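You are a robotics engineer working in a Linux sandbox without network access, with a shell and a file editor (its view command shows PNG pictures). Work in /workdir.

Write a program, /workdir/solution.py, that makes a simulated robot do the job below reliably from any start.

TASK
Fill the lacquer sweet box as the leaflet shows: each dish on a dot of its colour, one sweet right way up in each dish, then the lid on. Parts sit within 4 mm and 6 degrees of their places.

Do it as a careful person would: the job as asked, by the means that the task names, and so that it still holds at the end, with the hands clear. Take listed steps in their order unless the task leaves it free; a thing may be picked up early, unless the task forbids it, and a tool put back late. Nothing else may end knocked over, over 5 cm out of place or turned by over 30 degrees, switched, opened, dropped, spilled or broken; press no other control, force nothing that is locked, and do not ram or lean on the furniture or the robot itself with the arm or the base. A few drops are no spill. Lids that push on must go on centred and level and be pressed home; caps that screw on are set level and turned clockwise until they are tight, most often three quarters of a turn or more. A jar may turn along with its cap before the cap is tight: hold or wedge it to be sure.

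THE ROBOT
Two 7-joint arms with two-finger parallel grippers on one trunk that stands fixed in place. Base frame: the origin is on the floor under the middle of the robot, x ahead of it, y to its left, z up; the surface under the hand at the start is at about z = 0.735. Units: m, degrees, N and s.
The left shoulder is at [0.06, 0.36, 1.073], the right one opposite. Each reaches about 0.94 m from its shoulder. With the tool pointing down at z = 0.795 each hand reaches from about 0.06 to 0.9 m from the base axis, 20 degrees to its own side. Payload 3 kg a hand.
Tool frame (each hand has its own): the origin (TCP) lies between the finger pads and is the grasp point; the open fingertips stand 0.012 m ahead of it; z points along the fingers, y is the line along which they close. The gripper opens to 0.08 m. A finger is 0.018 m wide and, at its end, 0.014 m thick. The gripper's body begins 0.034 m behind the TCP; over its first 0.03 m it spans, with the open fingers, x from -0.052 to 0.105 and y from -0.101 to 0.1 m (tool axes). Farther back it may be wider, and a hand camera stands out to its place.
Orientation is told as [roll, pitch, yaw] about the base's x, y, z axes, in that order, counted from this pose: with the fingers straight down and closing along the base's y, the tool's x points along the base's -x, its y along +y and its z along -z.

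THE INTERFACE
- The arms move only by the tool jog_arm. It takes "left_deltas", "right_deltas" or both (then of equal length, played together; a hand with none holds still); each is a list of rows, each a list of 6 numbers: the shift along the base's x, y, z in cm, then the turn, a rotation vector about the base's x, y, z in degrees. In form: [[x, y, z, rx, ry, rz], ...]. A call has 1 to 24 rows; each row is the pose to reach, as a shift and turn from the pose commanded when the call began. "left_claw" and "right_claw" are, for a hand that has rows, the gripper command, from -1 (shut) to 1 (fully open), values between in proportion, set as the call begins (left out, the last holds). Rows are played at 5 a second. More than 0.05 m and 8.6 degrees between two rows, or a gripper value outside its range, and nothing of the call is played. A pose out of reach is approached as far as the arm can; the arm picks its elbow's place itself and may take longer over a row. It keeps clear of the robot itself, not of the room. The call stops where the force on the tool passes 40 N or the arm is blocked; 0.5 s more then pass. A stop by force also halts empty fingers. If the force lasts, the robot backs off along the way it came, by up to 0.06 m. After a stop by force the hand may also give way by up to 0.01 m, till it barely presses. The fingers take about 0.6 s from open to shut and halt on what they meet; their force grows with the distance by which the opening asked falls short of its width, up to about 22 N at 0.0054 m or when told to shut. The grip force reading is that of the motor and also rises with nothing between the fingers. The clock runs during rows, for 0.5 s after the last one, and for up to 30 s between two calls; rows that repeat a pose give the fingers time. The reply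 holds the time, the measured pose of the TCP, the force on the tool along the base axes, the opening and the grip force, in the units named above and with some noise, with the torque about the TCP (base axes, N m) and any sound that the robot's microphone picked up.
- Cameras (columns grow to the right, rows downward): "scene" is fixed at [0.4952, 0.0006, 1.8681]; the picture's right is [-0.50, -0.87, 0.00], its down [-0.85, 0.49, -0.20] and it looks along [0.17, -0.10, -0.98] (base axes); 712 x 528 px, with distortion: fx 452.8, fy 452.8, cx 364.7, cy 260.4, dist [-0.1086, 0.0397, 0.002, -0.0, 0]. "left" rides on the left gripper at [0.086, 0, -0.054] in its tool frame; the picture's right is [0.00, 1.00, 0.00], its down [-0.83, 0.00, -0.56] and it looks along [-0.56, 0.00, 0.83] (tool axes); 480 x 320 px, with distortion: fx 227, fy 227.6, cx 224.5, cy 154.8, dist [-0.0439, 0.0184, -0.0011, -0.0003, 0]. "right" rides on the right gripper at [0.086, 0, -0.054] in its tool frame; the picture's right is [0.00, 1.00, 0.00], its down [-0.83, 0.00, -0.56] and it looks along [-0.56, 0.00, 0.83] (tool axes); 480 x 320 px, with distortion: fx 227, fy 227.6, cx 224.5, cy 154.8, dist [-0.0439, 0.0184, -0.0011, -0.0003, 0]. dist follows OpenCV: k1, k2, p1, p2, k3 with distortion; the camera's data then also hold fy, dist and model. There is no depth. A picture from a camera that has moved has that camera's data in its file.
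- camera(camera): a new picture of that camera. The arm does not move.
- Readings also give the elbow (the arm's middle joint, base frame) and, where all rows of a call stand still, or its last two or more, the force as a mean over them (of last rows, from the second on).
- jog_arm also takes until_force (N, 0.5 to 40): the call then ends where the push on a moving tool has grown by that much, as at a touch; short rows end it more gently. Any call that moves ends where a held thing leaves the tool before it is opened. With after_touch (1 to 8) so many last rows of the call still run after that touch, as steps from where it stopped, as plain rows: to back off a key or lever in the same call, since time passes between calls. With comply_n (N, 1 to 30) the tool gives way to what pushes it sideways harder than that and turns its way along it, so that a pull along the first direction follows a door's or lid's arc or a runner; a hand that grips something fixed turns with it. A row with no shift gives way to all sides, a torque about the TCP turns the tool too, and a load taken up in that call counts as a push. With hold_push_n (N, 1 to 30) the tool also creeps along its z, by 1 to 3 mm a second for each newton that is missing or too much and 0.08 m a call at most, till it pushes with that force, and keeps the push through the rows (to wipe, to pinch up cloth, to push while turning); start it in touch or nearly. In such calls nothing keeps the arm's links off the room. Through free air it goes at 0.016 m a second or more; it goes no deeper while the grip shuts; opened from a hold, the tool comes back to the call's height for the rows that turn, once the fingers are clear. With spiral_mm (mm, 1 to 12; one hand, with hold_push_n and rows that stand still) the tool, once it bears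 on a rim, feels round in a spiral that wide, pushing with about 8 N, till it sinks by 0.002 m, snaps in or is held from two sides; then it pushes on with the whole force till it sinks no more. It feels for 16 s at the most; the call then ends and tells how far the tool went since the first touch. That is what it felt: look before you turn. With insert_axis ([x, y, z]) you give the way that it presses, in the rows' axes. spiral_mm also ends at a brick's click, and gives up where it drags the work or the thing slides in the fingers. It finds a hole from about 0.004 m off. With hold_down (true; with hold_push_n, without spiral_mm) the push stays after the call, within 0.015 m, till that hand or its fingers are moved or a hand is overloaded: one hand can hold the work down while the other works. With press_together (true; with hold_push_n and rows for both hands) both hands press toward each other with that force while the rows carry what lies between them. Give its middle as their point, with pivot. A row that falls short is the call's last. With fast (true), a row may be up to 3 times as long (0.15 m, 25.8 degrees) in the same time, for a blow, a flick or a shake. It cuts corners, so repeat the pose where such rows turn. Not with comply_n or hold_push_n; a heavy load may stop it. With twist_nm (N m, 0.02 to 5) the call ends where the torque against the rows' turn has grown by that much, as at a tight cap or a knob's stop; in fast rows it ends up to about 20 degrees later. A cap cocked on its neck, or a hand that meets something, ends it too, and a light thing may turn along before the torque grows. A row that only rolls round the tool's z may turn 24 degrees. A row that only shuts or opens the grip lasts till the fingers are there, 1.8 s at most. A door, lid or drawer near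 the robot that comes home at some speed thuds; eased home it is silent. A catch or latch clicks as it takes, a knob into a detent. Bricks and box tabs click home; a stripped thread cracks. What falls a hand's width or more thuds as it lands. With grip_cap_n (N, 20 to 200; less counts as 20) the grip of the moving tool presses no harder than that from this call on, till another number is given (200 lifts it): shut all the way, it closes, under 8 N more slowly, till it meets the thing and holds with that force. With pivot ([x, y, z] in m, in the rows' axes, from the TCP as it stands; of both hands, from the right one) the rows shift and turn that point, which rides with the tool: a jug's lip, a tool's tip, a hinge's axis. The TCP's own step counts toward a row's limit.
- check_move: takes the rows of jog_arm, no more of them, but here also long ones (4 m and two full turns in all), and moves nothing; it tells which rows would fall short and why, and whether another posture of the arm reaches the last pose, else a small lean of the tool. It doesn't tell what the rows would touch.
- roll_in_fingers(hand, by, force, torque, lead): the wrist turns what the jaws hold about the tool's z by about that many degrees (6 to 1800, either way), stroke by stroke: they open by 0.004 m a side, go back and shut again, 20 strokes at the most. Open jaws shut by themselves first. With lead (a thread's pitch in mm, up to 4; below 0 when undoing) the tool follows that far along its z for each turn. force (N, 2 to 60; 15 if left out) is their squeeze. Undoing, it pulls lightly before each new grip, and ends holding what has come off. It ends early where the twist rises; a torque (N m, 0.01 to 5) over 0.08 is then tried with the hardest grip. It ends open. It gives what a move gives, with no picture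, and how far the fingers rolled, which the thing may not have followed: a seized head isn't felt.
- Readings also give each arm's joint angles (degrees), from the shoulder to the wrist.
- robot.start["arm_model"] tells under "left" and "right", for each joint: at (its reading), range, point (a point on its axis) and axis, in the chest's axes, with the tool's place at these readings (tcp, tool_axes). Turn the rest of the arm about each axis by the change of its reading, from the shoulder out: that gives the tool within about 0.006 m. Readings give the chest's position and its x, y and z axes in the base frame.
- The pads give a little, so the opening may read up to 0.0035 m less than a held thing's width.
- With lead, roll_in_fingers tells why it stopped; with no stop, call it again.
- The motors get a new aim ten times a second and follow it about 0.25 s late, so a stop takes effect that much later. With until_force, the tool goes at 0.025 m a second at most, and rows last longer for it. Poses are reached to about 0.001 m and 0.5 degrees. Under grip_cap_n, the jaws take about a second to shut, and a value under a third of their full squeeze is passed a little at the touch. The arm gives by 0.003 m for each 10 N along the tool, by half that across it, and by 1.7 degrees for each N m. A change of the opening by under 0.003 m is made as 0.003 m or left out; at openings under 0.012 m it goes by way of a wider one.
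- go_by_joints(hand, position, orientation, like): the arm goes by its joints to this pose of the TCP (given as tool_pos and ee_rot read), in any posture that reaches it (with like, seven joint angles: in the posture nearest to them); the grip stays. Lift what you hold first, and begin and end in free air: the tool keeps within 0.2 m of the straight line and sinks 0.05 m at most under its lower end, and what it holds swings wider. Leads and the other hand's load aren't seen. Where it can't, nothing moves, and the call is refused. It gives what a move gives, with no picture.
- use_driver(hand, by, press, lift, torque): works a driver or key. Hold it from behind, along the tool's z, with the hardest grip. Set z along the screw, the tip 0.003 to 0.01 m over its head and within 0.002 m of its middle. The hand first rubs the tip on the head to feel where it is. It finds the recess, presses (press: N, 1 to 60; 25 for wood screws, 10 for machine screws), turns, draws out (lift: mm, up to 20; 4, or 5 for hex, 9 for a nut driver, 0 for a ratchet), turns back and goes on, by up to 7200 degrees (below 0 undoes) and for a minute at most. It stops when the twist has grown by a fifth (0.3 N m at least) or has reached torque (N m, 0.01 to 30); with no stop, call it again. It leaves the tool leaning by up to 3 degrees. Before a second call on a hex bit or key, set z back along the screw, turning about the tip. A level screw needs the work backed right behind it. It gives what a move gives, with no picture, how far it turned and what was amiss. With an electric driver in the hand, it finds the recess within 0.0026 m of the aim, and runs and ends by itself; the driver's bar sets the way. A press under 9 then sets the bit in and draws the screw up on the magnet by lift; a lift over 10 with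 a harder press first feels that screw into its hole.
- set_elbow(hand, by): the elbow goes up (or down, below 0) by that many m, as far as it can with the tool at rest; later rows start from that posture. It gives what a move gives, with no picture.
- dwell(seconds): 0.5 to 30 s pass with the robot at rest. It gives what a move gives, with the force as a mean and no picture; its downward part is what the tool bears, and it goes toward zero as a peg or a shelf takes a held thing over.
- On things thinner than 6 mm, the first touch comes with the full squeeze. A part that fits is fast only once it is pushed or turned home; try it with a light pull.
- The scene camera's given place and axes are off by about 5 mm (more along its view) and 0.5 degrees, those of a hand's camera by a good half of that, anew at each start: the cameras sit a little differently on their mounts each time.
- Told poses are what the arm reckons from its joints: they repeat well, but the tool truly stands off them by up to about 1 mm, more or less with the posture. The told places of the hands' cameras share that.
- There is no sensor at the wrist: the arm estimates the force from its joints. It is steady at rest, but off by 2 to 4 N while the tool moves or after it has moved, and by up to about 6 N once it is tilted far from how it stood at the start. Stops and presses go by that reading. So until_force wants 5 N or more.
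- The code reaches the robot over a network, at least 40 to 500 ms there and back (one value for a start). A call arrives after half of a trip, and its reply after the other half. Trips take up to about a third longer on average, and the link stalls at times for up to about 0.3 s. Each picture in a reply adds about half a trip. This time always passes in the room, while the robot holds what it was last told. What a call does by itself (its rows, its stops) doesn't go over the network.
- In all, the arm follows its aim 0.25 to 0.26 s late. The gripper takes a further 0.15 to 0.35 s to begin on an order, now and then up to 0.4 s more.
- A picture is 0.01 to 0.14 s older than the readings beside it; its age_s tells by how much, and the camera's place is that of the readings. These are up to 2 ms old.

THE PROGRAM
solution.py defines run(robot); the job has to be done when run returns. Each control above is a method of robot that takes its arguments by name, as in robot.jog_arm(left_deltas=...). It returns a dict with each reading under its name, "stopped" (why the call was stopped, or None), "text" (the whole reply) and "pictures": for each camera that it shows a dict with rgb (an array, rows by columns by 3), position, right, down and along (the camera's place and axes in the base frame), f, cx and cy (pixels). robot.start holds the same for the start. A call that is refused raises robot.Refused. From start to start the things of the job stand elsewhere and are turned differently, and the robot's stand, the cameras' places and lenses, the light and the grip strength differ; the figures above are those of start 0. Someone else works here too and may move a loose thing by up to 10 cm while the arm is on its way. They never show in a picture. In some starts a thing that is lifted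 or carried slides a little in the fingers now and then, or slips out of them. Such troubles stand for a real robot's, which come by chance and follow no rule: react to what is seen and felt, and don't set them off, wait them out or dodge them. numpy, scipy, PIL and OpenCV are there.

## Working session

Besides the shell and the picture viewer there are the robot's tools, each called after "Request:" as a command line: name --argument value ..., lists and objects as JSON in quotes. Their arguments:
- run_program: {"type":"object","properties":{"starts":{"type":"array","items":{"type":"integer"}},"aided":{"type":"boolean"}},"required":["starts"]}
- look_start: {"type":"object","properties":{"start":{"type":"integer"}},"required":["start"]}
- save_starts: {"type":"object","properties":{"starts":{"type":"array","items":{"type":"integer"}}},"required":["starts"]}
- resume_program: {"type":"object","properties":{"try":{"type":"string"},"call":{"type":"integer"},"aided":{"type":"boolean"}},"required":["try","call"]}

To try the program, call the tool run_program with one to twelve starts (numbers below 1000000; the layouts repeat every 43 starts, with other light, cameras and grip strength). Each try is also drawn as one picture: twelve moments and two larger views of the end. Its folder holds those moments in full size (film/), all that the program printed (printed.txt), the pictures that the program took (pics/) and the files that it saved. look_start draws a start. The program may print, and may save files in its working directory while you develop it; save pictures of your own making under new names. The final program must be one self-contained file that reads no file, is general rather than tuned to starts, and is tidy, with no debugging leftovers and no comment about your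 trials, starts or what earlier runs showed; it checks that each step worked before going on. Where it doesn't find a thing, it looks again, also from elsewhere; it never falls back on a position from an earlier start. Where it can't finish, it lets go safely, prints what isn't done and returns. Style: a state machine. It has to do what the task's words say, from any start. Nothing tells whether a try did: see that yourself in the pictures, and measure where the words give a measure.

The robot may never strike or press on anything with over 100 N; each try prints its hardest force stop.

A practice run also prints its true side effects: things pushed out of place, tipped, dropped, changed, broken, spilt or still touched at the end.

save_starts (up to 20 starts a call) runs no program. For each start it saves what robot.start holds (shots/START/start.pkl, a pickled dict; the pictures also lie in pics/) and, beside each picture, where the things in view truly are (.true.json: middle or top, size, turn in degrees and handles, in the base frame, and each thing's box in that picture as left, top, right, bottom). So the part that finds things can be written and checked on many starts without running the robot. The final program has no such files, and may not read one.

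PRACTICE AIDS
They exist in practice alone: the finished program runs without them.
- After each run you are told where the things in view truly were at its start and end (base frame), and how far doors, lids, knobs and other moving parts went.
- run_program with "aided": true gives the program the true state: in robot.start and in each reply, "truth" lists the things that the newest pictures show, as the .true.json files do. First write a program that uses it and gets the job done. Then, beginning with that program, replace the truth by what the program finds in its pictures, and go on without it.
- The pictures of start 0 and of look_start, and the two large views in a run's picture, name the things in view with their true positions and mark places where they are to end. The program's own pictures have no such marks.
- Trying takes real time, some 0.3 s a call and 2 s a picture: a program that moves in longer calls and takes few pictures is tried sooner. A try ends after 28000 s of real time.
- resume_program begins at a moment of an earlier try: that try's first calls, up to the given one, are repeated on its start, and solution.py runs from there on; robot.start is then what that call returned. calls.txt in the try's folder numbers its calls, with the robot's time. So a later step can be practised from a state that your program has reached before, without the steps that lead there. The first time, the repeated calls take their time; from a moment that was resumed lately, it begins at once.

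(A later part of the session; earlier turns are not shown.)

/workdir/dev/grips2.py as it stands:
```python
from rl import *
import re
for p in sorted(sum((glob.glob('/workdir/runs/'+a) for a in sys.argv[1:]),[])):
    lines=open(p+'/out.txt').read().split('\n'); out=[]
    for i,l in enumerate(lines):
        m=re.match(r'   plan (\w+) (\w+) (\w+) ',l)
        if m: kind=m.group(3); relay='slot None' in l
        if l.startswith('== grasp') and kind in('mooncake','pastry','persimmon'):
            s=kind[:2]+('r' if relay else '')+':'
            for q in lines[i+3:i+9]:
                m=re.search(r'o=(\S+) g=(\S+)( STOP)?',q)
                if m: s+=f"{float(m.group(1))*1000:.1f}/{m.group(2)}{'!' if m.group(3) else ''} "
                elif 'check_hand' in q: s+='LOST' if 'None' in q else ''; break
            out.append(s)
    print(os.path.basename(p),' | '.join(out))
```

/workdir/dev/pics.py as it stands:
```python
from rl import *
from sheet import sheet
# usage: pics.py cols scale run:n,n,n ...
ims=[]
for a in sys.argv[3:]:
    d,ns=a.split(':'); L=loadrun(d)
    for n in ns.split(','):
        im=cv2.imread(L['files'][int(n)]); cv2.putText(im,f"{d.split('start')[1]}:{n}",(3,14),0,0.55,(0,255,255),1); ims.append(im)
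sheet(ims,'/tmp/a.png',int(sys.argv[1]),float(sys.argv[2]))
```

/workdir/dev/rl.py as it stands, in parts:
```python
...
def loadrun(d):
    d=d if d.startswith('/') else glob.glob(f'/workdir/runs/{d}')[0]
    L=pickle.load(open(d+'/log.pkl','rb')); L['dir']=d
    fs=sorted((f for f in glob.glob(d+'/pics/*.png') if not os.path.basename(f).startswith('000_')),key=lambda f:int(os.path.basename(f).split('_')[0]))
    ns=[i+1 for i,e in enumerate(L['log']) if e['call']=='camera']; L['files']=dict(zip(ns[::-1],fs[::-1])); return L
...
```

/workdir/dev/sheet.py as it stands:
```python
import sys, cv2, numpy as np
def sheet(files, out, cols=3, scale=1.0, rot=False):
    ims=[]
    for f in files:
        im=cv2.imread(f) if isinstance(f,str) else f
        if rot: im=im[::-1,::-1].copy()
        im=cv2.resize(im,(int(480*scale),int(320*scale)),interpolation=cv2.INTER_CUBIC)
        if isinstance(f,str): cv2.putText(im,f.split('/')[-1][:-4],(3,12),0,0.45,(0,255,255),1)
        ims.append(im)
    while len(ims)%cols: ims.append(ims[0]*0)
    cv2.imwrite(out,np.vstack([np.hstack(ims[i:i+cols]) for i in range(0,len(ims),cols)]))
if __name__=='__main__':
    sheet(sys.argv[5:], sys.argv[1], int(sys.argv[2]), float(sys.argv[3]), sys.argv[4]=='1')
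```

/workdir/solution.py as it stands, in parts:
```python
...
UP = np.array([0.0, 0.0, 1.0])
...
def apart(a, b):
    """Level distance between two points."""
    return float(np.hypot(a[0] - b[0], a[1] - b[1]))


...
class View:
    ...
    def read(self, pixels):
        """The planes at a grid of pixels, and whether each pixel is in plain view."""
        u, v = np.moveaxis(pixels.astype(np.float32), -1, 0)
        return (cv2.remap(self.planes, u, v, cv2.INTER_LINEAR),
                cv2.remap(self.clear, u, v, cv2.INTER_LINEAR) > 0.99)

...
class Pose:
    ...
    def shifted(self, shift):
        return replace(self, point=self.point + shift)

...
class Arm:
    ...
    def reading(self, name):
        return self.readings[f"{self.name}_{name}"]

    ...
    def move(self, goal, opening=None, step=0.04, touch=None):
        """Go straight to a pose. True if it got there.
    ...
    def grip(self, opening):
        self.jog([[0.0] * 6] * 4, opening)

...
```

```bash
cd /workdir; awk '/^22[2-9] |^23[0-9] |^24[0-3] /{p=1} p&&c++<34' runs/026_start3/out.txt | cut -c1-230; echo; grep -v loose runs/026_start27/out.txt | awk '/^23[0-9] /{p=1} p&&c++<110' | grep -v "^[0-9]* t=.*\[.*0\.9[67].*\] \[" | grep -v camera | cut -c1-230
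```

```text
222 t=460.8 l [0.6733, 0.1286, 0.7789] [-0.1, -0.3, -49.8] F[-0.1, 0.8, -0.5] o=0.0024 g=43.6 STOP stopped in row 7 (left hand): the force on the tool changed by as much as was asked; the c
223 t=462.6 l [0.6731, 0.1287, 0.7787] [-0.3, 0.0, -50.3] F[0.6, -1.0, -0.7] o=0.0244 g=0.1
224 t=464.1 l [0.6732, 0.1288, 0.8377] [-0.3, 0.0, -50.3] F[-0.1, 0.3, -0.7] o=0.0244 g=0.1
== choose (call 224)
   plan right spread green [0.649, 0.1094, 0.775] yaw -140.1 tilt 0.0 m 0.00 sh 0.00 | true [0.751, 0.242, 0.761] yaw -90.0 tilt 0 err [-102.0, -132.6, 0.0] -> slot 1 [0.864, -0.129, 0.781] pick [130.0, -10.0, 10.0] place [-91.0, 
== approach (call 224)
225 t=467.6 l [0.3994, 0.49, 0.9838] [0.0, 0.2, 0.0] F[-0.2, -0.9, -0.9] o=0.0244 g=0.2
226 t=469.0 r [0.4002, -0.4894, 0.9826] [0.0, 0.3, 0.0] F[-1.1, -0.1, -0.9] o=0.08 g=0.1
227 t=473.7 r [0.6482, 0.1095, 0.8629] [10.0, 9.9, 129.9] F[1.1, -0.5, -1.1] o=0.012 g=0.1
228 camera right
   sight green [0.6513, 0.1084, 0.775] yaw -139.8 tilt 0.0 m 0.93 sh 0.86 | true [0.652, 0.108, 0.761] yaw -50.0 tilt 0 err [-0.7, 0.4, 0.0]
229 t=475.4 r [0.6517, 0.108, 0.8128] [9.9, 9.9, 130.3] F[-0.2, -0.6, -0.1] o=0.012 g=0.2
230 camera right
   sight green [0.6517, 0.1087, 0.775] yaw -139.8 tilt 0.0 m 0.95 sh 0.62 | true [0.652, 0.108, 0.761] yaw -50.0 tilt 0 err [-0.3, 0.7, 0.0]
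== grasp (call 230)
231 t=477.2 r [0.6521, 0.1084, 0.8032] [9.9, 10.3, 130.2] F[-1.9, 0.7, -0.4] o=0.012 g=0.1
232 t=479.5 r [0.6511, 0.1094, 0.7778] [10.1, 9.8, 130.2] F[-1.4, -2.2, 0.9] o=0.012 g=0.1
233 t=485.9 r [0.6512, 0.1094, 0.7779] [10.0, 9.8, 130.2] F[-1.3, -1.5, 1.1] o=0.0364 g=0.1
234 t=487.6 r [0.6519, 0.1091, 0.8377] [10.0, 9.8, 130.2] F[-2.2, -0.6, 0.2] o=0.0364 g=0.1
== seat_dish (call 234)
235 t=488.9 r [0.6284, 0.0905, 0.8376] [10.0, 9.9, 130.2] F[-0.1, 1.3, 0.0] o=0.0364 g=0.1
236 t=493.6 r [0.7759, -0.0724, 0.8378] [10.3, 10.1, -27.9] F[-0.5, 1.7, -0.9] o=0.0368 g=0.1
237 t=496.2 r [0.8351, -0.1378, 0.8365] [9.7, 10.1, -90.8] F[-1.2, 1.3, -2.3] o=0.0432 g=0.0
238 t=497.6 r [0.8641, -0.1294, 0.8375] [10.1, 9.8, -90.6] F[-0.1, -0.1, -2.5] o=0.0432 g=0.1
239 camera right
setback: the dish and the box don't show together
== let_go (call 239)
240 t=500.1 r [0.8643, -0.1294, 0.8374] [10.2, 9.8, -90.6] F[-1.1, -0.3, -2.5] o=0.012 g=0.3
== survey (call 240)
241 t=503.8 r [0.5697, 0.171, 0.9704] [-0.4, 19.8, -0.3] F[-1.6, -0.7, -2.1] o=0.08 g=0.1
242 camera right
243 t=506.2 r [0.6296, -0.009, 0.9697] [0.4, 20.1, -0.1] F[-0.9, 1.8, -1.1] o=0.08 g=0.0
244 camera right
245 t=509.7 r [0.6294, -0.278, 0.9696] [0.1, 20.3, 0.5] F[-2.3, 1.1, 2.2] o=0.08 g=0.0

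230 t=430.5 l [0.6521, 0.1511, 0.7739] [-0.7, 0.0, -40.7] F[-0.7, -0.9, 1.6] o=0.0236 g=0.0
231 t=432.1 l [0.6506, 0.1508, 0.8352] [-0.1, 0.0, -40.7] F[1.5, 1.0, 2.2] o=0.0236 g=0.0
== choose (call 231)
   plan right spread green [0.6181, 0.1396, 0.775] yaw -70.6 tilt 0.0 m 0.00 sh 0.00 | true [0.748, 0.257, 0.761] yaw -61.0 tilt 0 err [-129.9, -117.4, 0.0] -> slot 1 [0.862, -0.13, 0.781] pick [199.0, -10.0, 10.0] place [-90.0, -
== approach (call 231)
232 t=435.5 l [0.4005, 0.4905, 0.9832] [0.0, 0.1, -0.2] F[-0.8, 1.5, 2.4] o=0.0236 g=0.0
233 t=436.7 r [0.4, -0.4904, 0.9831] [0.0, -0.1, 0.2] F[1.3, -0.1, -0.8] o=0.0796 g=0.0
234 t=441.3 r [0.5559, -0.0411, 0.8972] [7.3, 6.9, 142.2] F[0.1, -0.9, -0.6] o=0.0116 g=0.1
235 t=443.6 r [0.6173, 0.1401, 0.863] [9.7, 10.2, -160.5] F[0.5, -0.3, -1.9] o=0.0116 g=0.0
   sight green [0.6187, 0.1409, 0.775] yaw -70.4 tilt 0.0 m 0.93 sh 0.89 | true [0.619, 0.141, 0.761] yaw 19.0 tilt 0 err [-0.3, -0.1, 0.0]
237 t=444.9 r [0.6188, 0.1408, 0.813] [10.0, 10.0, -160.5] F[-1.2, 1.7, 0.3] o=0.0116 g=0.0
   sight green [0.6186, 0.1409, 0.775] yaw -70.4 tilt 0.0 m 0.94 sh 0.62 | true [0.619, 0.141, 0.761] yaw 19.0 tilt 0 err [-0.4, -0.1, 0.0]
== grasp (call 238)
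239 t=446.2 r [0.6191, 0.1407, 0.8034] [10.0, 10.0, -160.5] F[-1.8, -0.1, 0.6] o=0.0116 g=0.1
240 t=448.4 r [0.6188, 0.1413, 0.7778] [10.1, 9.9, -160.0] F[0.1, 0.3, 0.1] o=0.0116 g=0.2
241 t=454.5 r [0.6188, 0.1413, 0.7775] [10.1, 9.9, -160.0] F[0.0, 0.0, -0.8] o=0.0427 g=0.1
setback: the green part is not in the fingers
== let_go (call 241)
242 t=456.5 r [0.6188, 0.1415, 0.7779] [10.0, 9.9, -160.0] F[-0.5, 0.5, -0.9] o=0.0117 g=0.0
243 t=458.1 r [0.6189, 0.1407, 0.8378] [10.0, 9.9, -160.0] F[0.0, -0.4, -1.4] o=0.0117 g=0.0
== survey (call 243)
244 t=459.0 r [0.5964, 0.1206, 0.8376] [10.0, 10.3, -160.0] F[0.8, 1.0, 0.3] o=0.0801 g=0.1
245 t=463.7 r [0.5613, 0.1396, 0.9326] [2.9, 16.8, 56.9] F[0.0, 0.2, -0.3] o=0.0801 g=0.1
   track_box True box [0.7976, -0.1303, 0.793] yaw 0.3 tilt 0.0 m 0.90 sh 1.00
   board board [0.7388, -0.1301, 0.747] yaw 0.2 tilt 0.0 m 0.55 sh 0.38
== choose (call 262)
   plan right spread green [0.6336, 0.1149, 0.775] yaw -63.2 tilt 0.0 m 0.96 sh 1.00 | true [0.634, 0.115, 0.761] yaw 26.0 tilt 0 err [-0.4, -0.1, 0.0] -> slot 1 [0.862, -0.13, 0.781] pick [207.0, -10.0, 10.0] place [-90.0, -10.0,
== approach (call 262)
263 t=498.2 r [0.6509, 0.1256, 0.8986] [6.5, 4.4, 137.7] F[-0.2, -1.5, -1.3] o=0.0121 g=0.0
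264 t=501.0 r [0.6327, 0.1158, 0.8637] [10.2, 10.3, -152.9] F[0.4, 1.9, -1.6] o=0.0121 g=0.1
   sight green [0.6337, 0.1152, 0.775] yaw -63.2 tilt 0.0 m 0.94 sh 0.89 | true [0.634, 0.115, 0.761] yaw 26.0 tilt 0 err [-0.3, 0.2, 0.0]
266 t=502.3 r [0.6346, 0.1149, 0.8118] [9.9, 9.9, -153.5] F[0.8, 0.6, 0.5] o=0.0121 g=0.0
   sight green [0.6336, 0.115, 0.775] yaw -63.1 tilt 0.0 m 0.91 sh 0.62 | true [0.634, 0.115, 0.761] yaw 26.0 tilt 0 err [-0.4, -0.0, 0.0]
== grasp (call 267)
268 t=503.5 r [0.6334, 0.1152, 0.8039] [9.8, 10.0, -153.0] F[0.9, 1.1, 0.7] o=0.0121 g=0.2
269 t=505.7 r [0.6331, 0.1151, 0.7777] [9.8, 10.0, -153.0] F[0.2, -0.7, -0.3] o=0.0121 g=0.0
270 t=511.9 r [0.6334, 0.1147, 0.7773] [10.3, 10.0, -153.0] F[1.0, -1.4, -1.5] o=0.0428 g=0.0
setback: the green part is not in the fingers
== let_go (call 270)
271 t=513.6 r [0.6333, 0.1149, 0.7774] [10.2, 10.0, -153.0] F[0.2, -1.1, -0.2] o=0.0124 g=0.0
272 t=515.2 r [0.6329, 0.1151, 0.8386] [10.2, 10.0, -153.0] F[0.9, -0.8, -1.1] o=0.0124 g=0.0
== survey (call 272)
273 t=516.7 r [0.6103, 0.0958, 0.8384] [9.9, 10.0, -153.0] F[0.1, 0.7, -1.3] o=0.0801 g=0.2
274 t=521.5 r [0.549, 0.1523, 0.9289] [3.5, 17.1, 64.0] F[0.9, -1.2, -0.5] o=0.0801 g=0.0
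   track_box True box [0.7978, -0.1302, 0.793] yaw 0.3 tilt 0.0 m 0.86 sh 0.97
   board board [0.7388, -0.1301, 0.747] yaw 0.2 tilt 0.0 m 0.55 sh 0.38
== choose (call 291)
   plan right spread green [0.6529, 0.0912, 0.775] yaw -55.3 tilt 0.0 m 1.00 sh 1.00 | true [0.653, 0.091, 0.761] yaw 34.0 tilt 0 err [-0.1, 0.2, 0.0] -> slot 1 [0.863, -0.13, 0.781] pick [215.0, -10.0, 10.0] place [-90.0, -10.0, 
== approach (call 291)
292 t=556.5 r [0.6541, 0.1232, 0.9002] [6.6, 4.2, 138.7] F[-0.1, 0.3, -0.7] o=0.0116 g=0.0
293 t=559.7 r [0.6524, 0.0916, 0.8635] [9.8, 10.1, -145.2] F[-0.6, -0.1, -2.6] o=0.0116 g=0.0
   sight green [0.6527, 0.0912, 0.775] yaw -55.2 tilt 0.0 m 0.93 sh 0.88 | true [0.653, 0.091, 0.761] yaw 34.0 tilt 0 err [-0.3, 0.2, 0.0]
295 t=561.0 r [0.6528, 0.091, 0.813] [10.2, 10.2, -145.3] F[-0.9, -0.6, -0.8] o=0.0116 g=0.1
   sight green [0.6524, 0.0912, 0.775] yaw -55.2 tilt 0.0 m 0.89 sh 0.62 | true [0.653, 0.091, 0.761] yaw 34.0 tilt 0 err [-0.6, 0.2, 0.0]
== grasp (call 296)
297 t=562.2 r [0.6528, 0.0909, 0.803] [9.8, 9.9, -145.4] F[-0.1, 0.0, -0.4] o=0.0116 g=0.1
298 t=564.4 r [0.6517, 0.0911, 0.7783] [9.8, 9.9, -144.9] F[-0.7, -0.2, 0.7] o=0.0116 g=0.0
299 t=570.6 r [0.6518, 0.0911, 0.7781] [9.8, 9.9, -144.9] F[-0.6, 0.4, -0.1] o=0.0362 g=0.1
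300 t=571.9 r [0.6522, 0.0913, 0.8376] [10.1, 9.8, -144.8] F[0.7, -1.7, -1.1] o=0.0362 g=0.0
== seat_dish (call 300)
301 t=573.0 r [0.6279, 0.0732, 0.837] [10.1, 9.8, -144.8] F[-0.4, -0.2, -2.8] o=0.0362 g=0.0
302 t=577.7 r [0.7339, -0.0353, 0.8376] [9.9, 9.8, 58.6] F[1.2, -0.4, -1.8] o=0.0427 g=0.1
303 t=582.3 r [0.8338, -0.1377, 0.8374] [10.2, 10.3, -89.5] F[-0.9, 0.7, -1.5] o=0.0428 g=0.0
304 t=583.3 r [0.8618, -0.1309, 0.8366] [10.1, 9.8, -90.0] F[0.1, 0.2, -0.1] o=0.0428 g=0.1
setback: the dish and the box don't show together
== let_go (call 305)
306 t=585.4 r [0.862, -0.1306, 0.8362] [10.1, 9.8, -90.0] F[0.0, 0.6, -0.2] o=0.0119 g=0.3
== survey (call 306)
307 t=586.4 r [0.8623, -0.1299, 0.8369] [10.1, 9.8, -90.0] F[-1.4, -0.5, -0.5] o=0.0119 g=0.1
```

```bash
cd /workdir; python dev/endcheck.py '026_*'; python dev/grips2.py '026_*' | sed 's/mor\?:[^|]*|//g' | cut -c1-330
```

```text
026_start10 561 14 gre(64,0) gre(65,-1) gre(65,1) moo(66,1) moo(68,-1) moo(69,1) pas(68,2) pas(69,-1) pas(69,0) per(1,0) pin(64,0) pin(65,-1) pin(65,1) yel(1,0)
026_start12 507 14 gre(65,0) gre(65,1) gre(65,1) moo(67,0) moo(68,-0) moo(68,0) pas(66,1) pas(68,0) pas(68,0) per(1,-0) pin(64,0) pin(65,1) pin(65,1) yel(1,1)
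026_start13 368 14 gre(64,0) gre(64,1) gre(65,1) moo(66,0) moo(68,1) moo(69,1) pas(67,0) pas(68,-0) pas(68,0) per(1,0) pin(64,1) pin(64,1) pin(65,0) yel(0,0)
026_start14 413 14 gre(64,0) gre(65,0) gre(65,1) moo(68,0) moo(69,-1) moo(69,-1) pas(68,-0) pas(68,0) pas(69,0) per(0,0) pin(64,-0) pin(65,-1) pin(65,0) yel(1,1)
026_start15 403 14 gre(64,-1) gre(64,0) gre(65,1) moo(66,-1) moo(69,-1) moo(69,1) pas(67,0) pas(68,-1) pas(69,1) per(1,1) pin(64,0) pin(65,-1) pin(65,1) yel(0,0)
026_start18 494 14 gre(64,-0) gre(64,-0) gre(65,0) moo(68,-0) moo(68,0) moo(69,-1) pas(67,5) pas(68,0) pas(69,-1) per(1,-1) pin(64,-0) pin(65,-1) pin(65,0) yel(0,0)
026_start19 377 14 gre(64,0) gre(65,-1) gre(65,1) moo(67,-0) moo(68,-0) moo(68,1) pas(67,-0) pas(68,-1) pas(69,1) per(0,0) pin(64,0) pin(65,-1) pin(65,1) yel(1,1)
026_start27 337 6 gre(64,1) gre(65,1) pin(65,-1) pin(65,-1) pin(65,1) yel(1,1)
026_start3 300 6 gre(64,0) gre(64,1) pin(64,-0) pin(64,0) pin(65,0) yel(0,0)
026_start31 386 14 gre(63,0) gre(65,1) gre(65,1) moo(67,-0) moo(67,0) moo(68,0) pas(68,1) pas(69,0) pas(69,1) per(0,0) pin(64,-0) pin(64,0) pin(65,0) yel(1,0)
026_start36 442 14 gre(64,-0) gre(65,0) gre(65,1) moo(67,-0) moo(68,0) moo(69,-1) pas(68,-0) pas(69,-1) pas(69,1) per(1,1) pin(65,-1) pin(65,-1) pin(65,0) yel(1,0)
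026_start40 429 14 gre(64,1) gre(65,-1) gre(65,1) moo(67,0) moo(67,0) moo(68,-1) pas(67,0) pas(68,-1) pas(69,1) per(1,-0) pin(64,0) pin(65,1) pin(65,1) yel(0,0)
026_start10       pa:36.6/2.2! 41.6/0.1 LOST | pa:40.0/1.6! 40.0/1.6  | pa:41.8/1.1 41.8/1.2  | par:41.0/1.7! 41.0/1.9  | pa:35.2/9.9! 41.8/0.0 LOST | pa:40.2/0.9! 40.2/1.5  | pa:39.8/2.5! 39.6/2.1  | per:39.6/8.7 39.6/8.3  | pe:39.2/7.7 39.2/7.8 
026_start12     pa:41.8/0.9! 41.8/1.3  | par:41.0/1.8! 41.0/1.3  | pa:40.9/1.7! 40.9/1.5  | par:40.9/1.3! 40.9/1.0 LOST | par:39.9/1.9! 39.9/2.0  | pa:34.0/8.9! 41.0/0.1 LOST | pa:39.7/2.1! 39.5/1.7  | per:39.9/8.6 39.9/9.0  | pe:39.5/8.1 39.5/8.7 
026_start13      pa:41.9/1.1 41.6/0.6  | pa:41.9/1.1 41.9/0.5  | pa:40.0/1.4 40.0/1.4  | pe:39.7/9.6 39.7/10.0 
026_start14     pa:41.1/1.3! 41.1/1.4  | pa:41.1/1.7! 40.7/2.0  | par:41.1/1.3! 41.1/1.2  | pa:41.1/1.6! 41.1/1.3  | per:40.0/7.7 40.0/7.4  | pe:39.6/9.5 39.6/8.8 
026_start15      pa:40.5/2.1! 40.2/1.0  | pa:34.9/10.7! 41.4/0.0 LOST | pa:40.0/1.5! 40.0/1.3  | par:40.7/1.7! 40.7/1.9  | pa:40.6/1.5! 40.6/0.9  | pe:39.3/9.8 39.3/10.5 
026_start18     pa:42.0/0.1 41.8/0.1 LOST | pa:41.2/0.7 41.2/1.6  | pa:42.0/0.0 42.2/0.2  | par:42.2/0.5 42.0/0.1! 42.0/0.0 LOST | par:41.2/1.3 41.2/0.8 LOST | par:40.9/1.4! 40.9/0.8  | pa:41.2/0.7 41.2/0.9  | per:40.3/6.6 40.3/6.6  | pe:40.1/7.4 40.1/7.2 
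026_start19     pa:42.0/0.6 42.0/0.5  | pa:40.5/1.9! 40.3/1.6  | par:40.9/1.2! 40.9/1.3  | pa:40.5/2.1! 40.3/1.4  | pe:39.7/8.8 39.7/8.8 
026_start27 
026_start3 
026_start31     pa:42.2/0.8 42.2/0.9  | pa:41.8/1.1 41.8/0.8  | pa:42.2/0.3 42.2/0.3  | pe:39.8/8.4 39.8/8.9 
026_start36     pa:36.6/8.9! 42.2/0.0 LOST | pa:40.6/0.3! 40.9/0.9  | pa:41.6/0.4! 41.6/0.8  | par:42.2/0.6 42.2/0.7  | pa:41.3/1.1! 41.3/0.7  | pe:40.3/7.7 40.3/7.4 
026_start40     pa:41.6/0.8 41.6/0.7  | pa:41.9/0.5! 41.8/0.9  | pa:42.1/0.9 41.8/0.0! 41.8/0.1 LOST | pa:41.2/1.2 41.2/1.0  | pe:40.7/6.6 40.7/6.8 
```

```bash
cd /workdir; grep -n "check_hand\|setback\|plan .*pastry\|== drop" runs/026_start18/out.txt | grep -A60 "plan .*pastry" | cut -c1-220 | head -50; grep -B6 "setback: the pastry part is not in" runs/026_start12/out.txt | cut -c1-200 | head -20; grep -B3 "setback: the sweet and" runs/026_start10/out.txt | cut -c1-200
```

```text
458:   plan right around pastry [0.4801, -0.1151, 0.772] yaw 0.0 tilt 0.0 m 0.84 sh 1.00 | true [0.48, -0.115, 0.759] yaw -25.0 tilt 0 err [0.1, -0.1, 0.5] -> slot 5 [0.664, -0.19, 0.781] pick [75.0, -0.0, 0.0] place [75
472:   check_hand None
473:setback: the pastry part is not in the fingers
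476:   check_hand None
504:   plan right around pastry [0.5223, -0.3972, 0.772] yaw 0.0 tilt 0.0 m 0.82 sh 1.00 | true [0.522, -0.397, 0.759] yaw -90.0 tilt 0 err [0.3, -0.2, 0.5] -> slot 5 [0.664, -0.189, 0.781] pick [45.0, -0.0, 0.0] place [
518:   check_hand pastry [0.5219, -0.3975, 0.8433] yaw -0.2 tilt 0.1 m 0.00 sh 0.00 | true [0.521, -0.397, 0.831] yaw -90.0 tilt 1 err [0.9, -0.5, -0.2]
519:== drop_sweet (call 320)
522:   check_hand pastry [0.6648, -0.1883, 0.8369] yaw 0.2 tilt 0.2 m 0.00 sh 0.00 | true [0.664, -0.189, 0.824] yaw -90.0 tilt 1 err [0.8, 0.7, 0.4]
534:   plan right around pastry [0.4801, -0.1145, 0.772] yaw 0.0 tilt 0.0 m 0.82 sh 1.00 | true [0.48, -0.114, 0.759] yaw -23.0 tilt 0 err [0.1, -0.5, 0.5] -> slot 3 [0.665, -0.072, 0.781] pick [75.0, -0.0, 0.0] place [1
549:   check_hand pastry [0.4794, -0.1143, 0.842] yaw -0.2 tilt 0.4 m 0.00 sh 0.00 | true [0.48, -0.114, 0.83] yaw -24.0 tilt 0 err [-0.6, -0.2, -0.5]
550:== drop_sweet (call 339)
553:   check_hand pastry [0.6649, -0.0719, 0.837] yaw 30.1 tilt 0.4 m 0.00 sh 0.00 | true [0.665, -0.071, 0.824] yaw 7.0 tilt 1 err [-0.1, -0.9, 0.5]
565:   plan right around pastry [0.4484, -0.4997, 0.7663] yaw 0.0 tilt 20.2 m 0.89 sh 1.00 | true [0.452, -0.499, 0.753] yaw 27.0 tilt 23 err [0.7, -0.7, 1.5] -> slot None [0.519, -0.491, 0.778] pick [-0.0, -0.0, 0.0] pl
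580:   check_hand None
581:setback: the pastry part is not in the fingers
584:   check_hand None
610:   plan right around pastry [0.4536, -0.5007, 0.7661] yaw 0.0 tilt 22.3 m 0.79 sh 1.00 | true [0.458, -0.501, 0.755] yaw 16.0 tilt 32 err [0.4, 0.3, -0.5] -> slot None [0.519, -0.491, 0.778] pick [180.0, -0.0, 0.0] p
625:   check_hand None
626:setback: the pastry part is not in the fingers
629:   check_hand None
655:   plan right around pastry [0.4542, -0.5015, 0.7661] yaw 0.0 tilt 21.5 m 0.71 sh 1.00 | true [0.458, -0.501, 0.754] yaw 16.0 tilt 31 err [0.8, -0.5, 0.5] -> slot None [0.519, -0.491, 0.778] pick [-0.0, -0.0, 0.0] pl
669:   check_hand pastry [0.4531, -0.4999, 0.842] yaw -0.3 tilt 25.2 m 0.00 sh 0.00 | true [0.458, -0.5, 0.831] yaw 16.0 tilt 32 err [0.4, 0.1, -0.3]
674:   check_hand pastry [0.5192, -0.4915, 0.7983] yaw 0.2 tilt 25.0 m 0.00 sh 0.00 | true [0.524, -0.491, 0.787] yaw 16.0 tilt 32 err [0.5, -0.5, -0.0]
679:   plan right around pastry [0.519, -0.491, 0.772] yaw 0.0 tilt 0.0 m 0.00 sh 0.00 | true [0.524, -0.491, 0.787] yaw 16.0 tilt 32 err [-5.0, 0.0, -27.5] -> slot 1 [0.766, -0.131, 0.781] pick [30.0, -0.0, 0.0] place [
684:setback: the pastry part lies otherwise than thought
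686:   plan right around pastry [0.5335, -0.4914, 0.772] yaw 0.0 tilt 0.0 m 0.00 sh 0.00 | true [0.533, -0.491, 0.759] yaw 13.0 tilt 0 err [0.5, -0.4, 0.5] -> slot 1 [0.766, -0.131, 0.781] pick [30.0, -0.0, 0.0] place [1
700:   check_hand pastry [0.5337, -0.4912, 0.8422] yaw 0.1 tilt 0.2 m 0.00 sh 0.00 | true [0.534, -0.491, 0.83] yaw 13.0 tilt 0 err [-0.3, -0.2, -0.3]
701:== drop_sweet (call 432)
704:   check_hand pastry [0.7664, -0.1312, 0.8363] yaw -15.0 tilt 0.1 m 0.00 sh 0.00 | true [0.766, -0.131, 0.824] yaw -2.0 tilt 0 err [0.4, -0.2, -0.2]
730:   check_hand persimmon [0.4531, -0.26, 0.8387] yaw 0.2 tilt 34.5 m 0.00 sh 0.00 | true [0.458, -0.26, 0.829] yaw -50.0 tilt 35 err [1.1, -0.0, 1.0]
735:   check_hand persimmon [0.5192, -0.2548, 0.7927] yaw 29.8 tilt 34.4 m 0.00 sh 0.00 | true [0.524, -0.252, 0.784] yaw -21.0 tilt 35 err [0.4, 0.2, 0.0]
745:setback: the persimmon part lies otherwise than thought
761:   check_hand persimmon [0.5328, -0.246, 0.8391] yaw -0.3 tilt 0.1 m 0.00 sh 0.00 | true [0.533, -0.245, 0.829] yaw -15.0 tilt 0 err [-0.2, -1.0, -0.4]
762:== drop_sweet (call 467)
765:   check_hand persimmon [0.6983, -0.1309, 0.8326] yaw -0.3 tilt 0.2 m 0.00 sh 0.00 | true [0.699, -0.13, 0.822] yaw -15.0 tilt 0 err [-0.7, -0.9, 0.1]
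793:   check_hand lid [0.698, -0.1305, 0.8302] yaw -0.1 tilt 0.4 m 0.79 sh 0.39 | true [0.698, -0.131, 0.836] yaw -90.0 tilt 0 err [-0.0, 0.5, -13.8]
387 t=737.2 r [0.558, 0.1485, 0.7859] [0.0, -0.1, -179.9] F[-0.8, -0.1, 1.5] o=0.0617 g=0.0
388 t=739.5 r [0.5582, 0.1486, 0.7615] [0.2, 0.3, -179.9] F[-1.0, 0.9, 0.2] o=0.0617 g=0.1
389 t=741.2 r [0.5582, 0.1486, 0.7615] [0.2, 0.3, -179.9] F[-0.9, 0.9, 0.0] o=0.0409 g=1.3 STOP stopped in row 4 (right hand): the held thing left the tool; the commanded pose is now the
390 t=743.0 r [0.5577, 0.1488, 0.8372] [0.2, 0.3, -179.9] F[0.0, 0.5, 0.0] o=0.0409 g=1.0
391 camera right
   check_hand None
setback: the pastry part is not in the fingers
--
434 t=820.0 r [0.6297, 0.1492, 0.793] [-0.1, -14.9, 90.0] F[0.7, 0.0, 1.2] o=0.0619 g=0.0
435 t=822.4 r [0.6302, 0.1487, 0.767] [0.3, -15.2, 89.9] F[-0.3, 0.5, 0.2] o=0.0619 g=0.0
436 t=823.9 r [0.6302, 0.1487, 0.7671] [0.3, -15.2, 89.9] F[-0.2, 0.6, 0.2] o=0.034 g=8.9 STOP stopped in row 3 (right hand): the held thing left the tool; the commanded pose is now the
437 t=825.7 r [0.6302, 0.1489, 0.8379] [0.3, -15.1, 89.9] F[0.4, 0.1, -0.4] o=0.041 g=0.1
438 camera right
   check_hand None
setback: the pastry part is not in the fingers
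481 t=887.6 r [0.8648, -0.132, 0.8338] [-0.1, -14.9, 15.1] F[-0.1, -1.2, -0.9] o=0.0402 g=1.7
482 camera right
   check_hand None
setback: the sweet and the box don't show together
```

```bash
cd /workdir; grep -A8 "== seat_dish" runs/026_start31/out.txt | tail -9 | cut -c1-200; python dev/pics.py 2 1.7 026_start3:239 026_start27:305,296 026_start31:$(grep -A8 "== seat_dish" runs/026_start31/out.txt | tail -9 | grep camera | cut -d' ' -f1)
```

```text
== seat_dish (call 230)
231 t=447.4 r [0.6263, 0.0926, 0.8381] [10.0, 10.0, 130.2] F[0.7, 1.7, -0.6] o=0.0391 g=0.1
232 t=452.0 r [0.7744, -0.0719, 0.8374] [9.9, 9.8, -27.0] F[1.7, 1.6, -1.1] o=0.0391 g=0.1
233 t=454.5 r [0.834, -0.1396, 0.8366] [9.9, 10.2, -89.5] F[-1.2, -0.1, -2.3] o=0.0391 g=0.1
234 t=455.5 r [0.8624, -0.1299, 0.8365] [10.3, 9.8, -89.4] F[0.2, 0.9, -4.0] o=0.0391 g=0.0
235 camera right
   check_hand green [0.865, -0.1303, 0.834] yaw -0.8 tilt 0.4 m 0.71 sh 0.55 | true [0.865, -0.13, 0.821] yaw 89.0 tilt 1 err [0.1, -0.3, -1.0]
   track_box True box [0.798, -0.131, 0.793] yaw 0.3 tilt 0.0 m 0.75 sh 0.30 | true [0.798, -0.13, 0.77] yaw -90.0 tilt 0 err [0.0, -1.0, 0.0]
236 t=457.0 r [0.8598, -0.1299, 0.8328] [10.4, 9.9, -88.5] F[0.5, 1.7, -2.2] o=0.0391 g=0.0
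```

View /tmp/a.png

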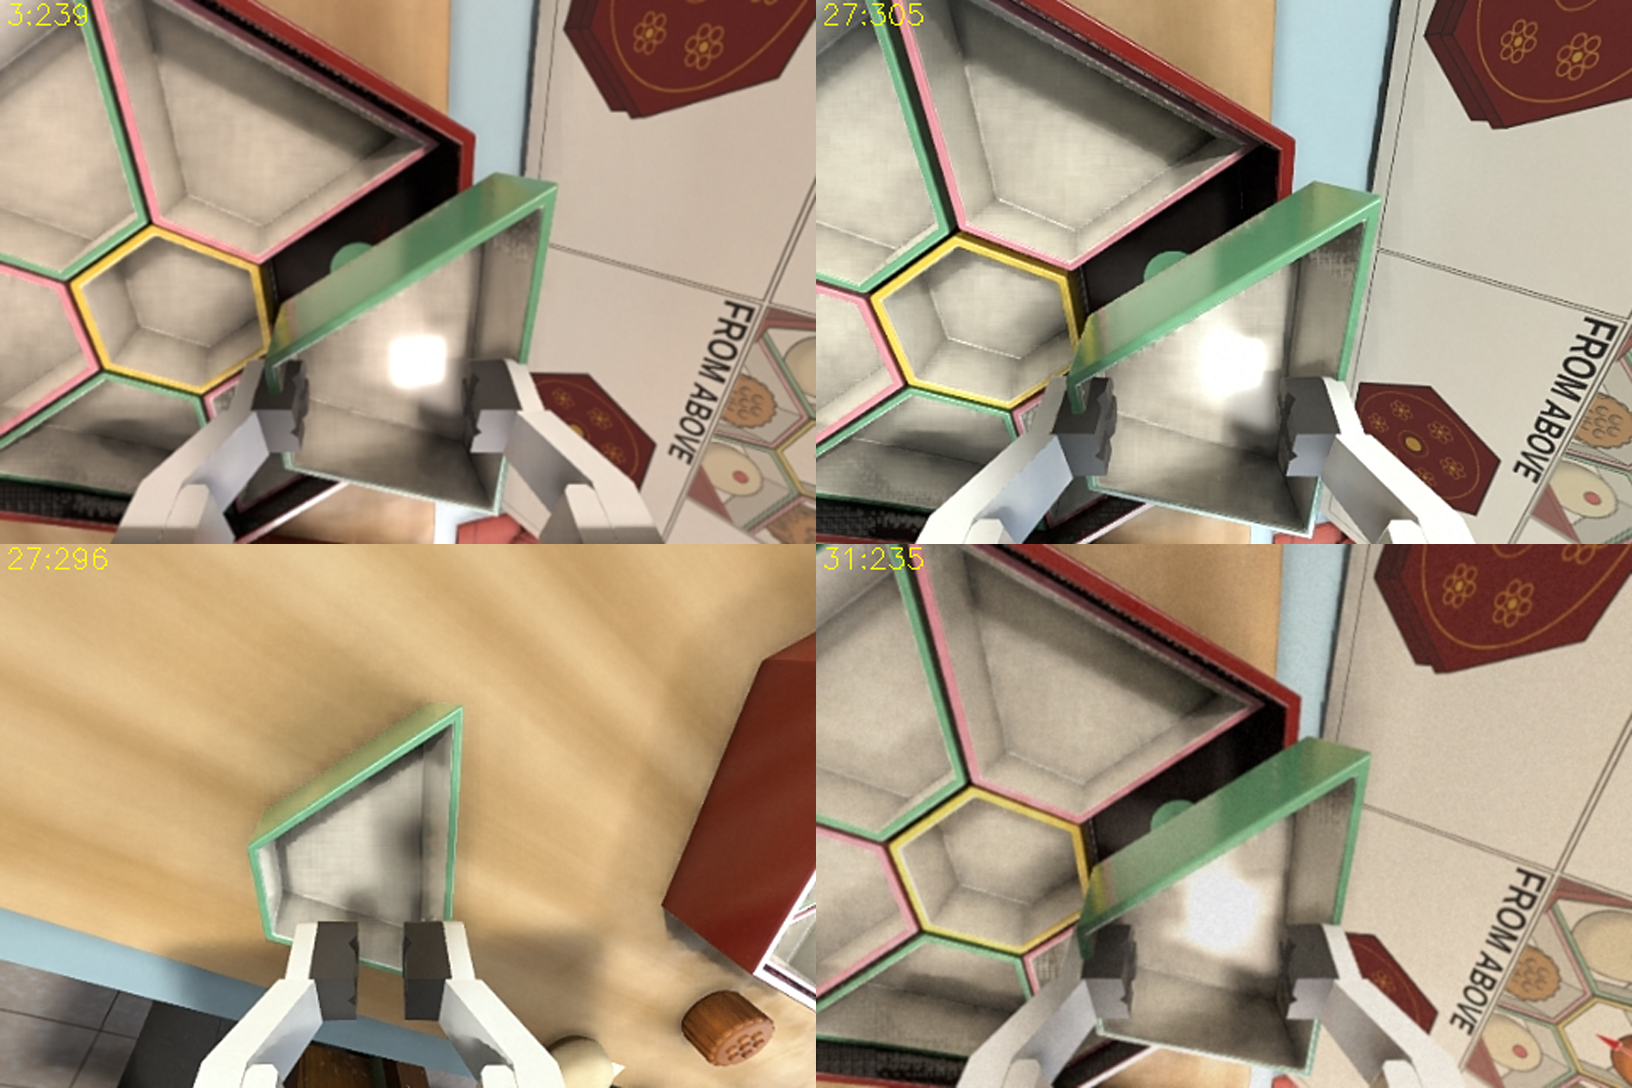

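```bash
cd /workdir; cat > /tmp/q3.py <<'E'
import sys,re; sys.path.insert(0,'/workdir/dev')
from rl import *
for p in sorted(glob.glob('/workdir/runs/026_*')+glob.glob('/workdir/runs/022_*')):
    lines=open(p+'/out.txt').read().split('\n'); out=[]; gs=[]
    for i,l in enumerate(lines):
        m=re.match(r'   plan (\w+) (\w+) (\w+) .*place \[(\S+), (\S+), (\S+)\]',l)
        if m: grip,kind,lean=m.group(2),m.group(3),(float(m.group(5)),float(m.group(6)))
        if l.startswith('== grasp') and grip=='spread':
            m=re.search(r'o=(\S+) g=(\S+)',lines[i+3]); 
            if m: out.append(f"{kind[0]}{'(%d,%d)'%lean if any(lean) else ''}{float(m.group(1))*1000:.1f}")
        if l.startswith('== grasp') and grip=='knob':
            m=re.search(r'o=(\S+) g=(\S+)',lines[i+3]); gs.append(m.group(2))
    print(os.path.basename(p),gs,' '.join(out))
E
python /tmp/q3.py; cat > dev/exp5.py <<'E'
def run(robot):
    readings=dict(robot.start); arm=Arm.__new__(Arm); arm.robot,arm.name,arm.readings,arm.side=robot,'right',readings,-1; arm.shoulder=np.array([0.06,-0.36,1.073])
    pick=arm.pose
    def T():
        T=robot.camera(camera='right')['truth']; T=T['things'] if isinstance(T,dict) else T
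        q=min([q for q in T if 'green' in q['name']],key=lambda q:apart(q['centre'],pick.point)); return q['centre'],q['yaw'],q['tilt']
    for o in (0.032,0.034,0.035,0.036,0.037,0.038,0.040):
        t=readings['clock']; arm.grip(o); a=arm.reading('opening'); t=readings['clock']-t
        arm.move(pick.shifted(0.02*UP),step=0.02); b=arm.reading('opening'); print(o,a,b,round(t,1),arm.reading('finger_force'),T())
        arm.move(pick,step=0.005); arm.grip(0.02)
E
cat src/p[1-4].py dev/exp5.py > solution.py
```

```text
022_start10 [] y29.2 p33.0 p33.2 p33.2
022_start14 [] y28.5 p32.6 p32.6 p32.6 g32.6 g32.6
022_start2 ['32.6'] y29.5 p33.2 p33.2 p33.2 p33.2 g33.2 g33.2 g33.2
022_start25 ['26.8'] y28.6 p32.5 p32.5 p32.5 p32.5 g32.5 g32.5 g32.5
022_start27 [] y30.3 p34.2 p34.2 p34.2
022_start3 [] y30.4 p34.4 p34.4 p(-14,0)34.4 p(-14,0)34.4 p(5,6)11.6
022_start33 ['37.9'] y29.8 p33.6 p33.6 p33.6 p33.6 g33.8 g33.6 g33.6
022_start35 ['43.9'] y30.5 p34.3 p34.3 p34.5 p34.3 g34.3 g34.3 g34.3
022_start4 ['37.8'] y29.9 p33.7 p33.7 p33.7 g33.7 g33.7 g(0,6)35.2
022_start42 ['43.0'] y30.4 p34.3 p34.3 p34.3 p34.3 g34.3 g34.3 g34.3
022_start5 ['31.9'] y29.2 p(5,0)33.2 p(5,0)33.2 p33.0 g33.0 g33.2 g(0,8)34.4
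022_start6 ['21.2'] y27.9 p32.0 p(10,-3)32.6 p32.3 p31.6 g32.0 g32.0 g32.0
026_start10 ['31.8'] y29.2 p33.0 p33.0 p33.0 p(-10,-3)34.4 g33.0 g33.0 g(-10,10)39.0
026_start12 ['31.7'] y29.3 p33.1 p33.1 p(-14,0)33.1 g33.1 g33.1 g(-10,10)39.0
026_start13 ['38.1'] y29.8 p33.6 p33.6 p33.6 p33.6 g33.9 g33.6 g33.6
026_start14 ['26.9'] y28.5 p32.6 p32.6 p32.6 g32.6 g32.6 g(0,6)33.3
026_start15 ['35.6'] y29.7 p33.5 p33.5 p33.5 p33.5 g33.5 g33.5 g33.5
026_start18 ['29.0'] y28.9 p32.7 p32.7 p(-5,0)32.9 g32.7 g(0,3)33.8 g32.7
026_start19 ['32.0'] y29.3 p33.1 p33.1 p33.1 g33.1 g(10,-3)34.4 g33.1
026_start27 [] y30.4 p34.2 p34.2 p34.2 p(-10,-3)36.0 g34.2 g34.2 g(-10,10)42.7 g(-10,10)42.8 g(-10,10)36.2
026_start3 [] y30.4 p34.4 p34.4 p(-14,0)34.4 g34.4 g34.4 g(-10,10)36.4
026_start31 ['32.1'] y29.2 p33.0 p33.0 p(-14,0)33.0 g33.0 g33.0 g(-10,10)39.1
026_start36 ['20.1'] y28.1 p31.7 p31.7 p(-14,0)31.7 g31.7 g31.7 g(-10,10)35.0
026_start40 ['26.8'] y28.6 p32.6 p32.6 p(0,10)37.3 g32.4 g32.4 g(-10,10)37.3
```

Request:
resume_program --try "026_start27" --call 240 --aided true

```text
start 27: the program ran to its end; ended at 502 s after 35 calls; force stops 0; side effects: none; picture: runs/027_start27/film.png
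truly, at the start (base frame, m): pink fan dish middle [0.856, 0.242, 0.761], turned -90.0 degrees; mooncake middle [0.558, -0.373, 0.755], turned -175.0 degrees; green fan dish middle [0.875, 0.086, 0.761], turned -130.0 degrees; white pastry middle [0.574, -0.306, 0.759], turned 111.0 degrees; pink fan dish middle [0.751, 0.1, 0.761], turned -90.0 degrees; mooncake middle [0.658, -0.629, 0.747], turned 111.0 degrees; green fan dish middle [0.748, 0.257, 0.761], turned -61.0 degrees; white pastry middle [0.585, -0.105, 0.759], turned 94.0 degrees; pink fan dish middle [0.646, 0.242, 0.761], turned -90.0 degrees; mooncake middle [0.652, -0.184, 0.759], turned 35.0 degrees; green fan dish middle [0.646, 0.1, 0.761], turned -90.0 degrees; white pastry middle [0.593, -0.498, 0.759], turned -86.0 degrees; yellow six-sided dish middle [0.593, -0.024, 0.761], turned 8.0 degrees; dried persimmon middle [0.559, -0.206, 0.752], turned -150.0 degrees; lacquer lid middle [0.792, -0.435, 0.768], turned -90.0 degrees; five-dot tile middle [0.589, 0.56, 0.74], turned 0.0 degrees
truly, at the end (base frame, m): pink fan dish middle [0.83, -0.187, 0.767], turned 30.0 degrees; mooncake middle [0.557, -0.373, 0.754], turned -175.0 degrees; green fan dish middle [0.766, -0.187, 0.767], turned -31.0 degrees; white pastry middle [0.574, -0.306, 0.759], turned 111.0 degrees; pink fan dish middle [0.733, -0.131, 0.767], turned -90.0 degrees; mooncake middle [0.658, -0.629, 0.747], turned 111.0 degrees; green fan dish middle [0.62, 0.14, 0.761], turned 18.0 degrees; white pastry middle [0.585, -0.105, 0.759], turned 94.0 degrees; pink fan dish middle [0.831, -0.074, 0.767], turned 150.0 degrees; mooncake middle [0.652, -0.184, 0.759], turned 35.0 degrees; green fan dish middle [0.765, -0.075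, 0.767], turned -150.0 degrees; white pastry middle [0.593, -0.498, 0.759], turned -86.0 degrees; yellow six-sided dish middle [0.798, -0.131, 0.767], turned 30.0 degrees; dried persimmon middle [0.558, -0.206, 0.752], turned -150.0 degrees; lacquer lid middle [0.792, -0.435, 0.768], turned -90.0 degrees; eight-dot tile middle [0.467, 0.56, 0.74], turned 0.0 degrees
0.032 0.0301 0.0301 1.7 0.1 ([0.619, 0.141, 0.781], 20.0, 0)
0.034 0.0316 0.0316 1.8 0.1 ([0.62, 0.14, 0.781], 19.0, 0)
0.035 0.0313 0.0313 1.6 0.1 ([0.619, 0.14, 0.781], 19.0, 1)
0.036 0.033 0.033 1.8 0.0 ([0.619, 0.139, 0.781], 19.0, 1)
0.037 0.0332 0.0332 1.8 0.1 ([0.62, 0.139, 0.781], 18.0, 1)
0.038 0.0328 0.0328 6.1 0.1 ([0.619, 0.14, 0.781], 18.0, 2)
0.04 0.035 0.035 6.1 0.0 ([0.621, 0.139, 0.781], 18.0, 0)
```

```bash
cd /workdir; cat > /tmp/q4.py <<'E'
import sys; sys.path.insert(0,'/workdir/dev')
from rl import *
def show(run,ns,name='white pastry'):
    L=loadrun(run)
    for n in ns:
        e=L['log'][n-1]; r=e['reply']
        if e['call']=='camera': print(run,n,r['right_tool_pos'],r['right_opening'],r['right_finger_force'],[(t['centre'],t['tilt']) for t in r['truth'] if t['name']==name])
show('026_start18',range(320,350)); show('026_start18',[387,388]); show('026_start12',[391,392]); show('026_start10',[480,482,483])
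E
python /tmp/q4.py | cut -c1-260; sed -n 549,563p runs/026_start18/out.txt | cut -c1-170; python dev/pics.py 2 1.6 026_start12:391 026_start18:387 026_start10:482 026_start18:$(sed -n 549,563p runs/026_start18/out.txt | grep camera | tail -1 | cut -d' ' -f1)
```

```text
   check_hand pastry [0.4794, -0.1143, 0.842] yaw -0.2 tilt 0.4 m 0.00 sh 0.00 | true [0.48, -0.114, 0.83] yaw -24.0 tilt 0 err [-0.6, -0.2, -0.5]
== drop_sweet (call 339)
340 t=642.9 r [0.6649, -0.0719, 0.8327] [0.3, 0.2, 105.1] F[0.6, 1.0, 0.4] o=0.0422 g=0.9
341 camera right
   check_hand pastry [0.6649, -0.0719, 0.837] yaw 30.1 tilt 0.4 m 0.00 sh 0.00 | true [0.665, -0.071, 0.824] yaw 7.0 tilt 1 err [-0.1, -0.9, 0.5]
   track_box True box [0.6975, -0.1313, 0.793] yaw -0.5 tilt 0.0 m 0.79 sh 0.42 | true [0.698, -0.131, 0.77] yaw -90.0 tilt 0 err [-0.5, -0.3, 0.0]
342 t=644.5 r [0.6642, -0.0726, 0.828] [0.2, 0.2, 105.1] F[1.0, 2.1, 1.1] o=0.042 g=0.0
343 t=646.4 r [0.664, -0.0719, 0.8025] [0.2, 0.2, 105.1] F[-0.8, 0.6, 0.6] o=0.042 g=0.0
344 t=648.0 r [0.6644, -0.0718, 0.7945] [0.2, 0.2, 105.1] F[1.6, 0.3, 1.1] o=0.042 g=0.1
345 t=649.8 r [0.6643, -0.0718, 0.7945] [0.2, 0.2, 105.1] F[1.6, 0.4, 1.1] o=0.05 g=0.0
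346 t=651.3 r [0.664, -0.072, 0.8381] [0.2, 0.2, 105.1] F[1.5, 0.3, -1.6] o=0.05 g=0.0
== inspect (call 346)
347 t=655.5 r [0.6975, -0.1316, 0.9296] [0.3, 15.0, 0.0] F[0.6, 1.6, 0.2] o=0.08 g=0.1
348 camera right
   track_box True box [0.6983, -0.1313, 0.793] yaw -0.4 tilt 0.0 m 0.86 sh 0.99 | true [0.698, -0.131, 0.77] yaw -90.0 tilt 0 err [0.3, -0.3, 0.0]Traceback (most recent call last):
  File "/tmp/q4.py", line 8, in <module>
    show('026_start18',range(320,350)); show('026_start18',[387,388]); show('026_start12',[391,392]); show('026_start10',[480,482,483])
    ~~~~^^^^^^^^^^^^^^^^^^^^^^^^^^^^^^
  File "/tmp/q4.py", line 7, in show
    if e['call']=='camera': print(run,n,r['right_tool_pos'],r['right_opening'],r['right_finger_force'],[(t['centre'],t['tilt']) for t in r['truth'] if t['name']==name])
                                        ~^^^^^^^^^^^^^^^^^^
KeyError: 'right_tool_pos'
```

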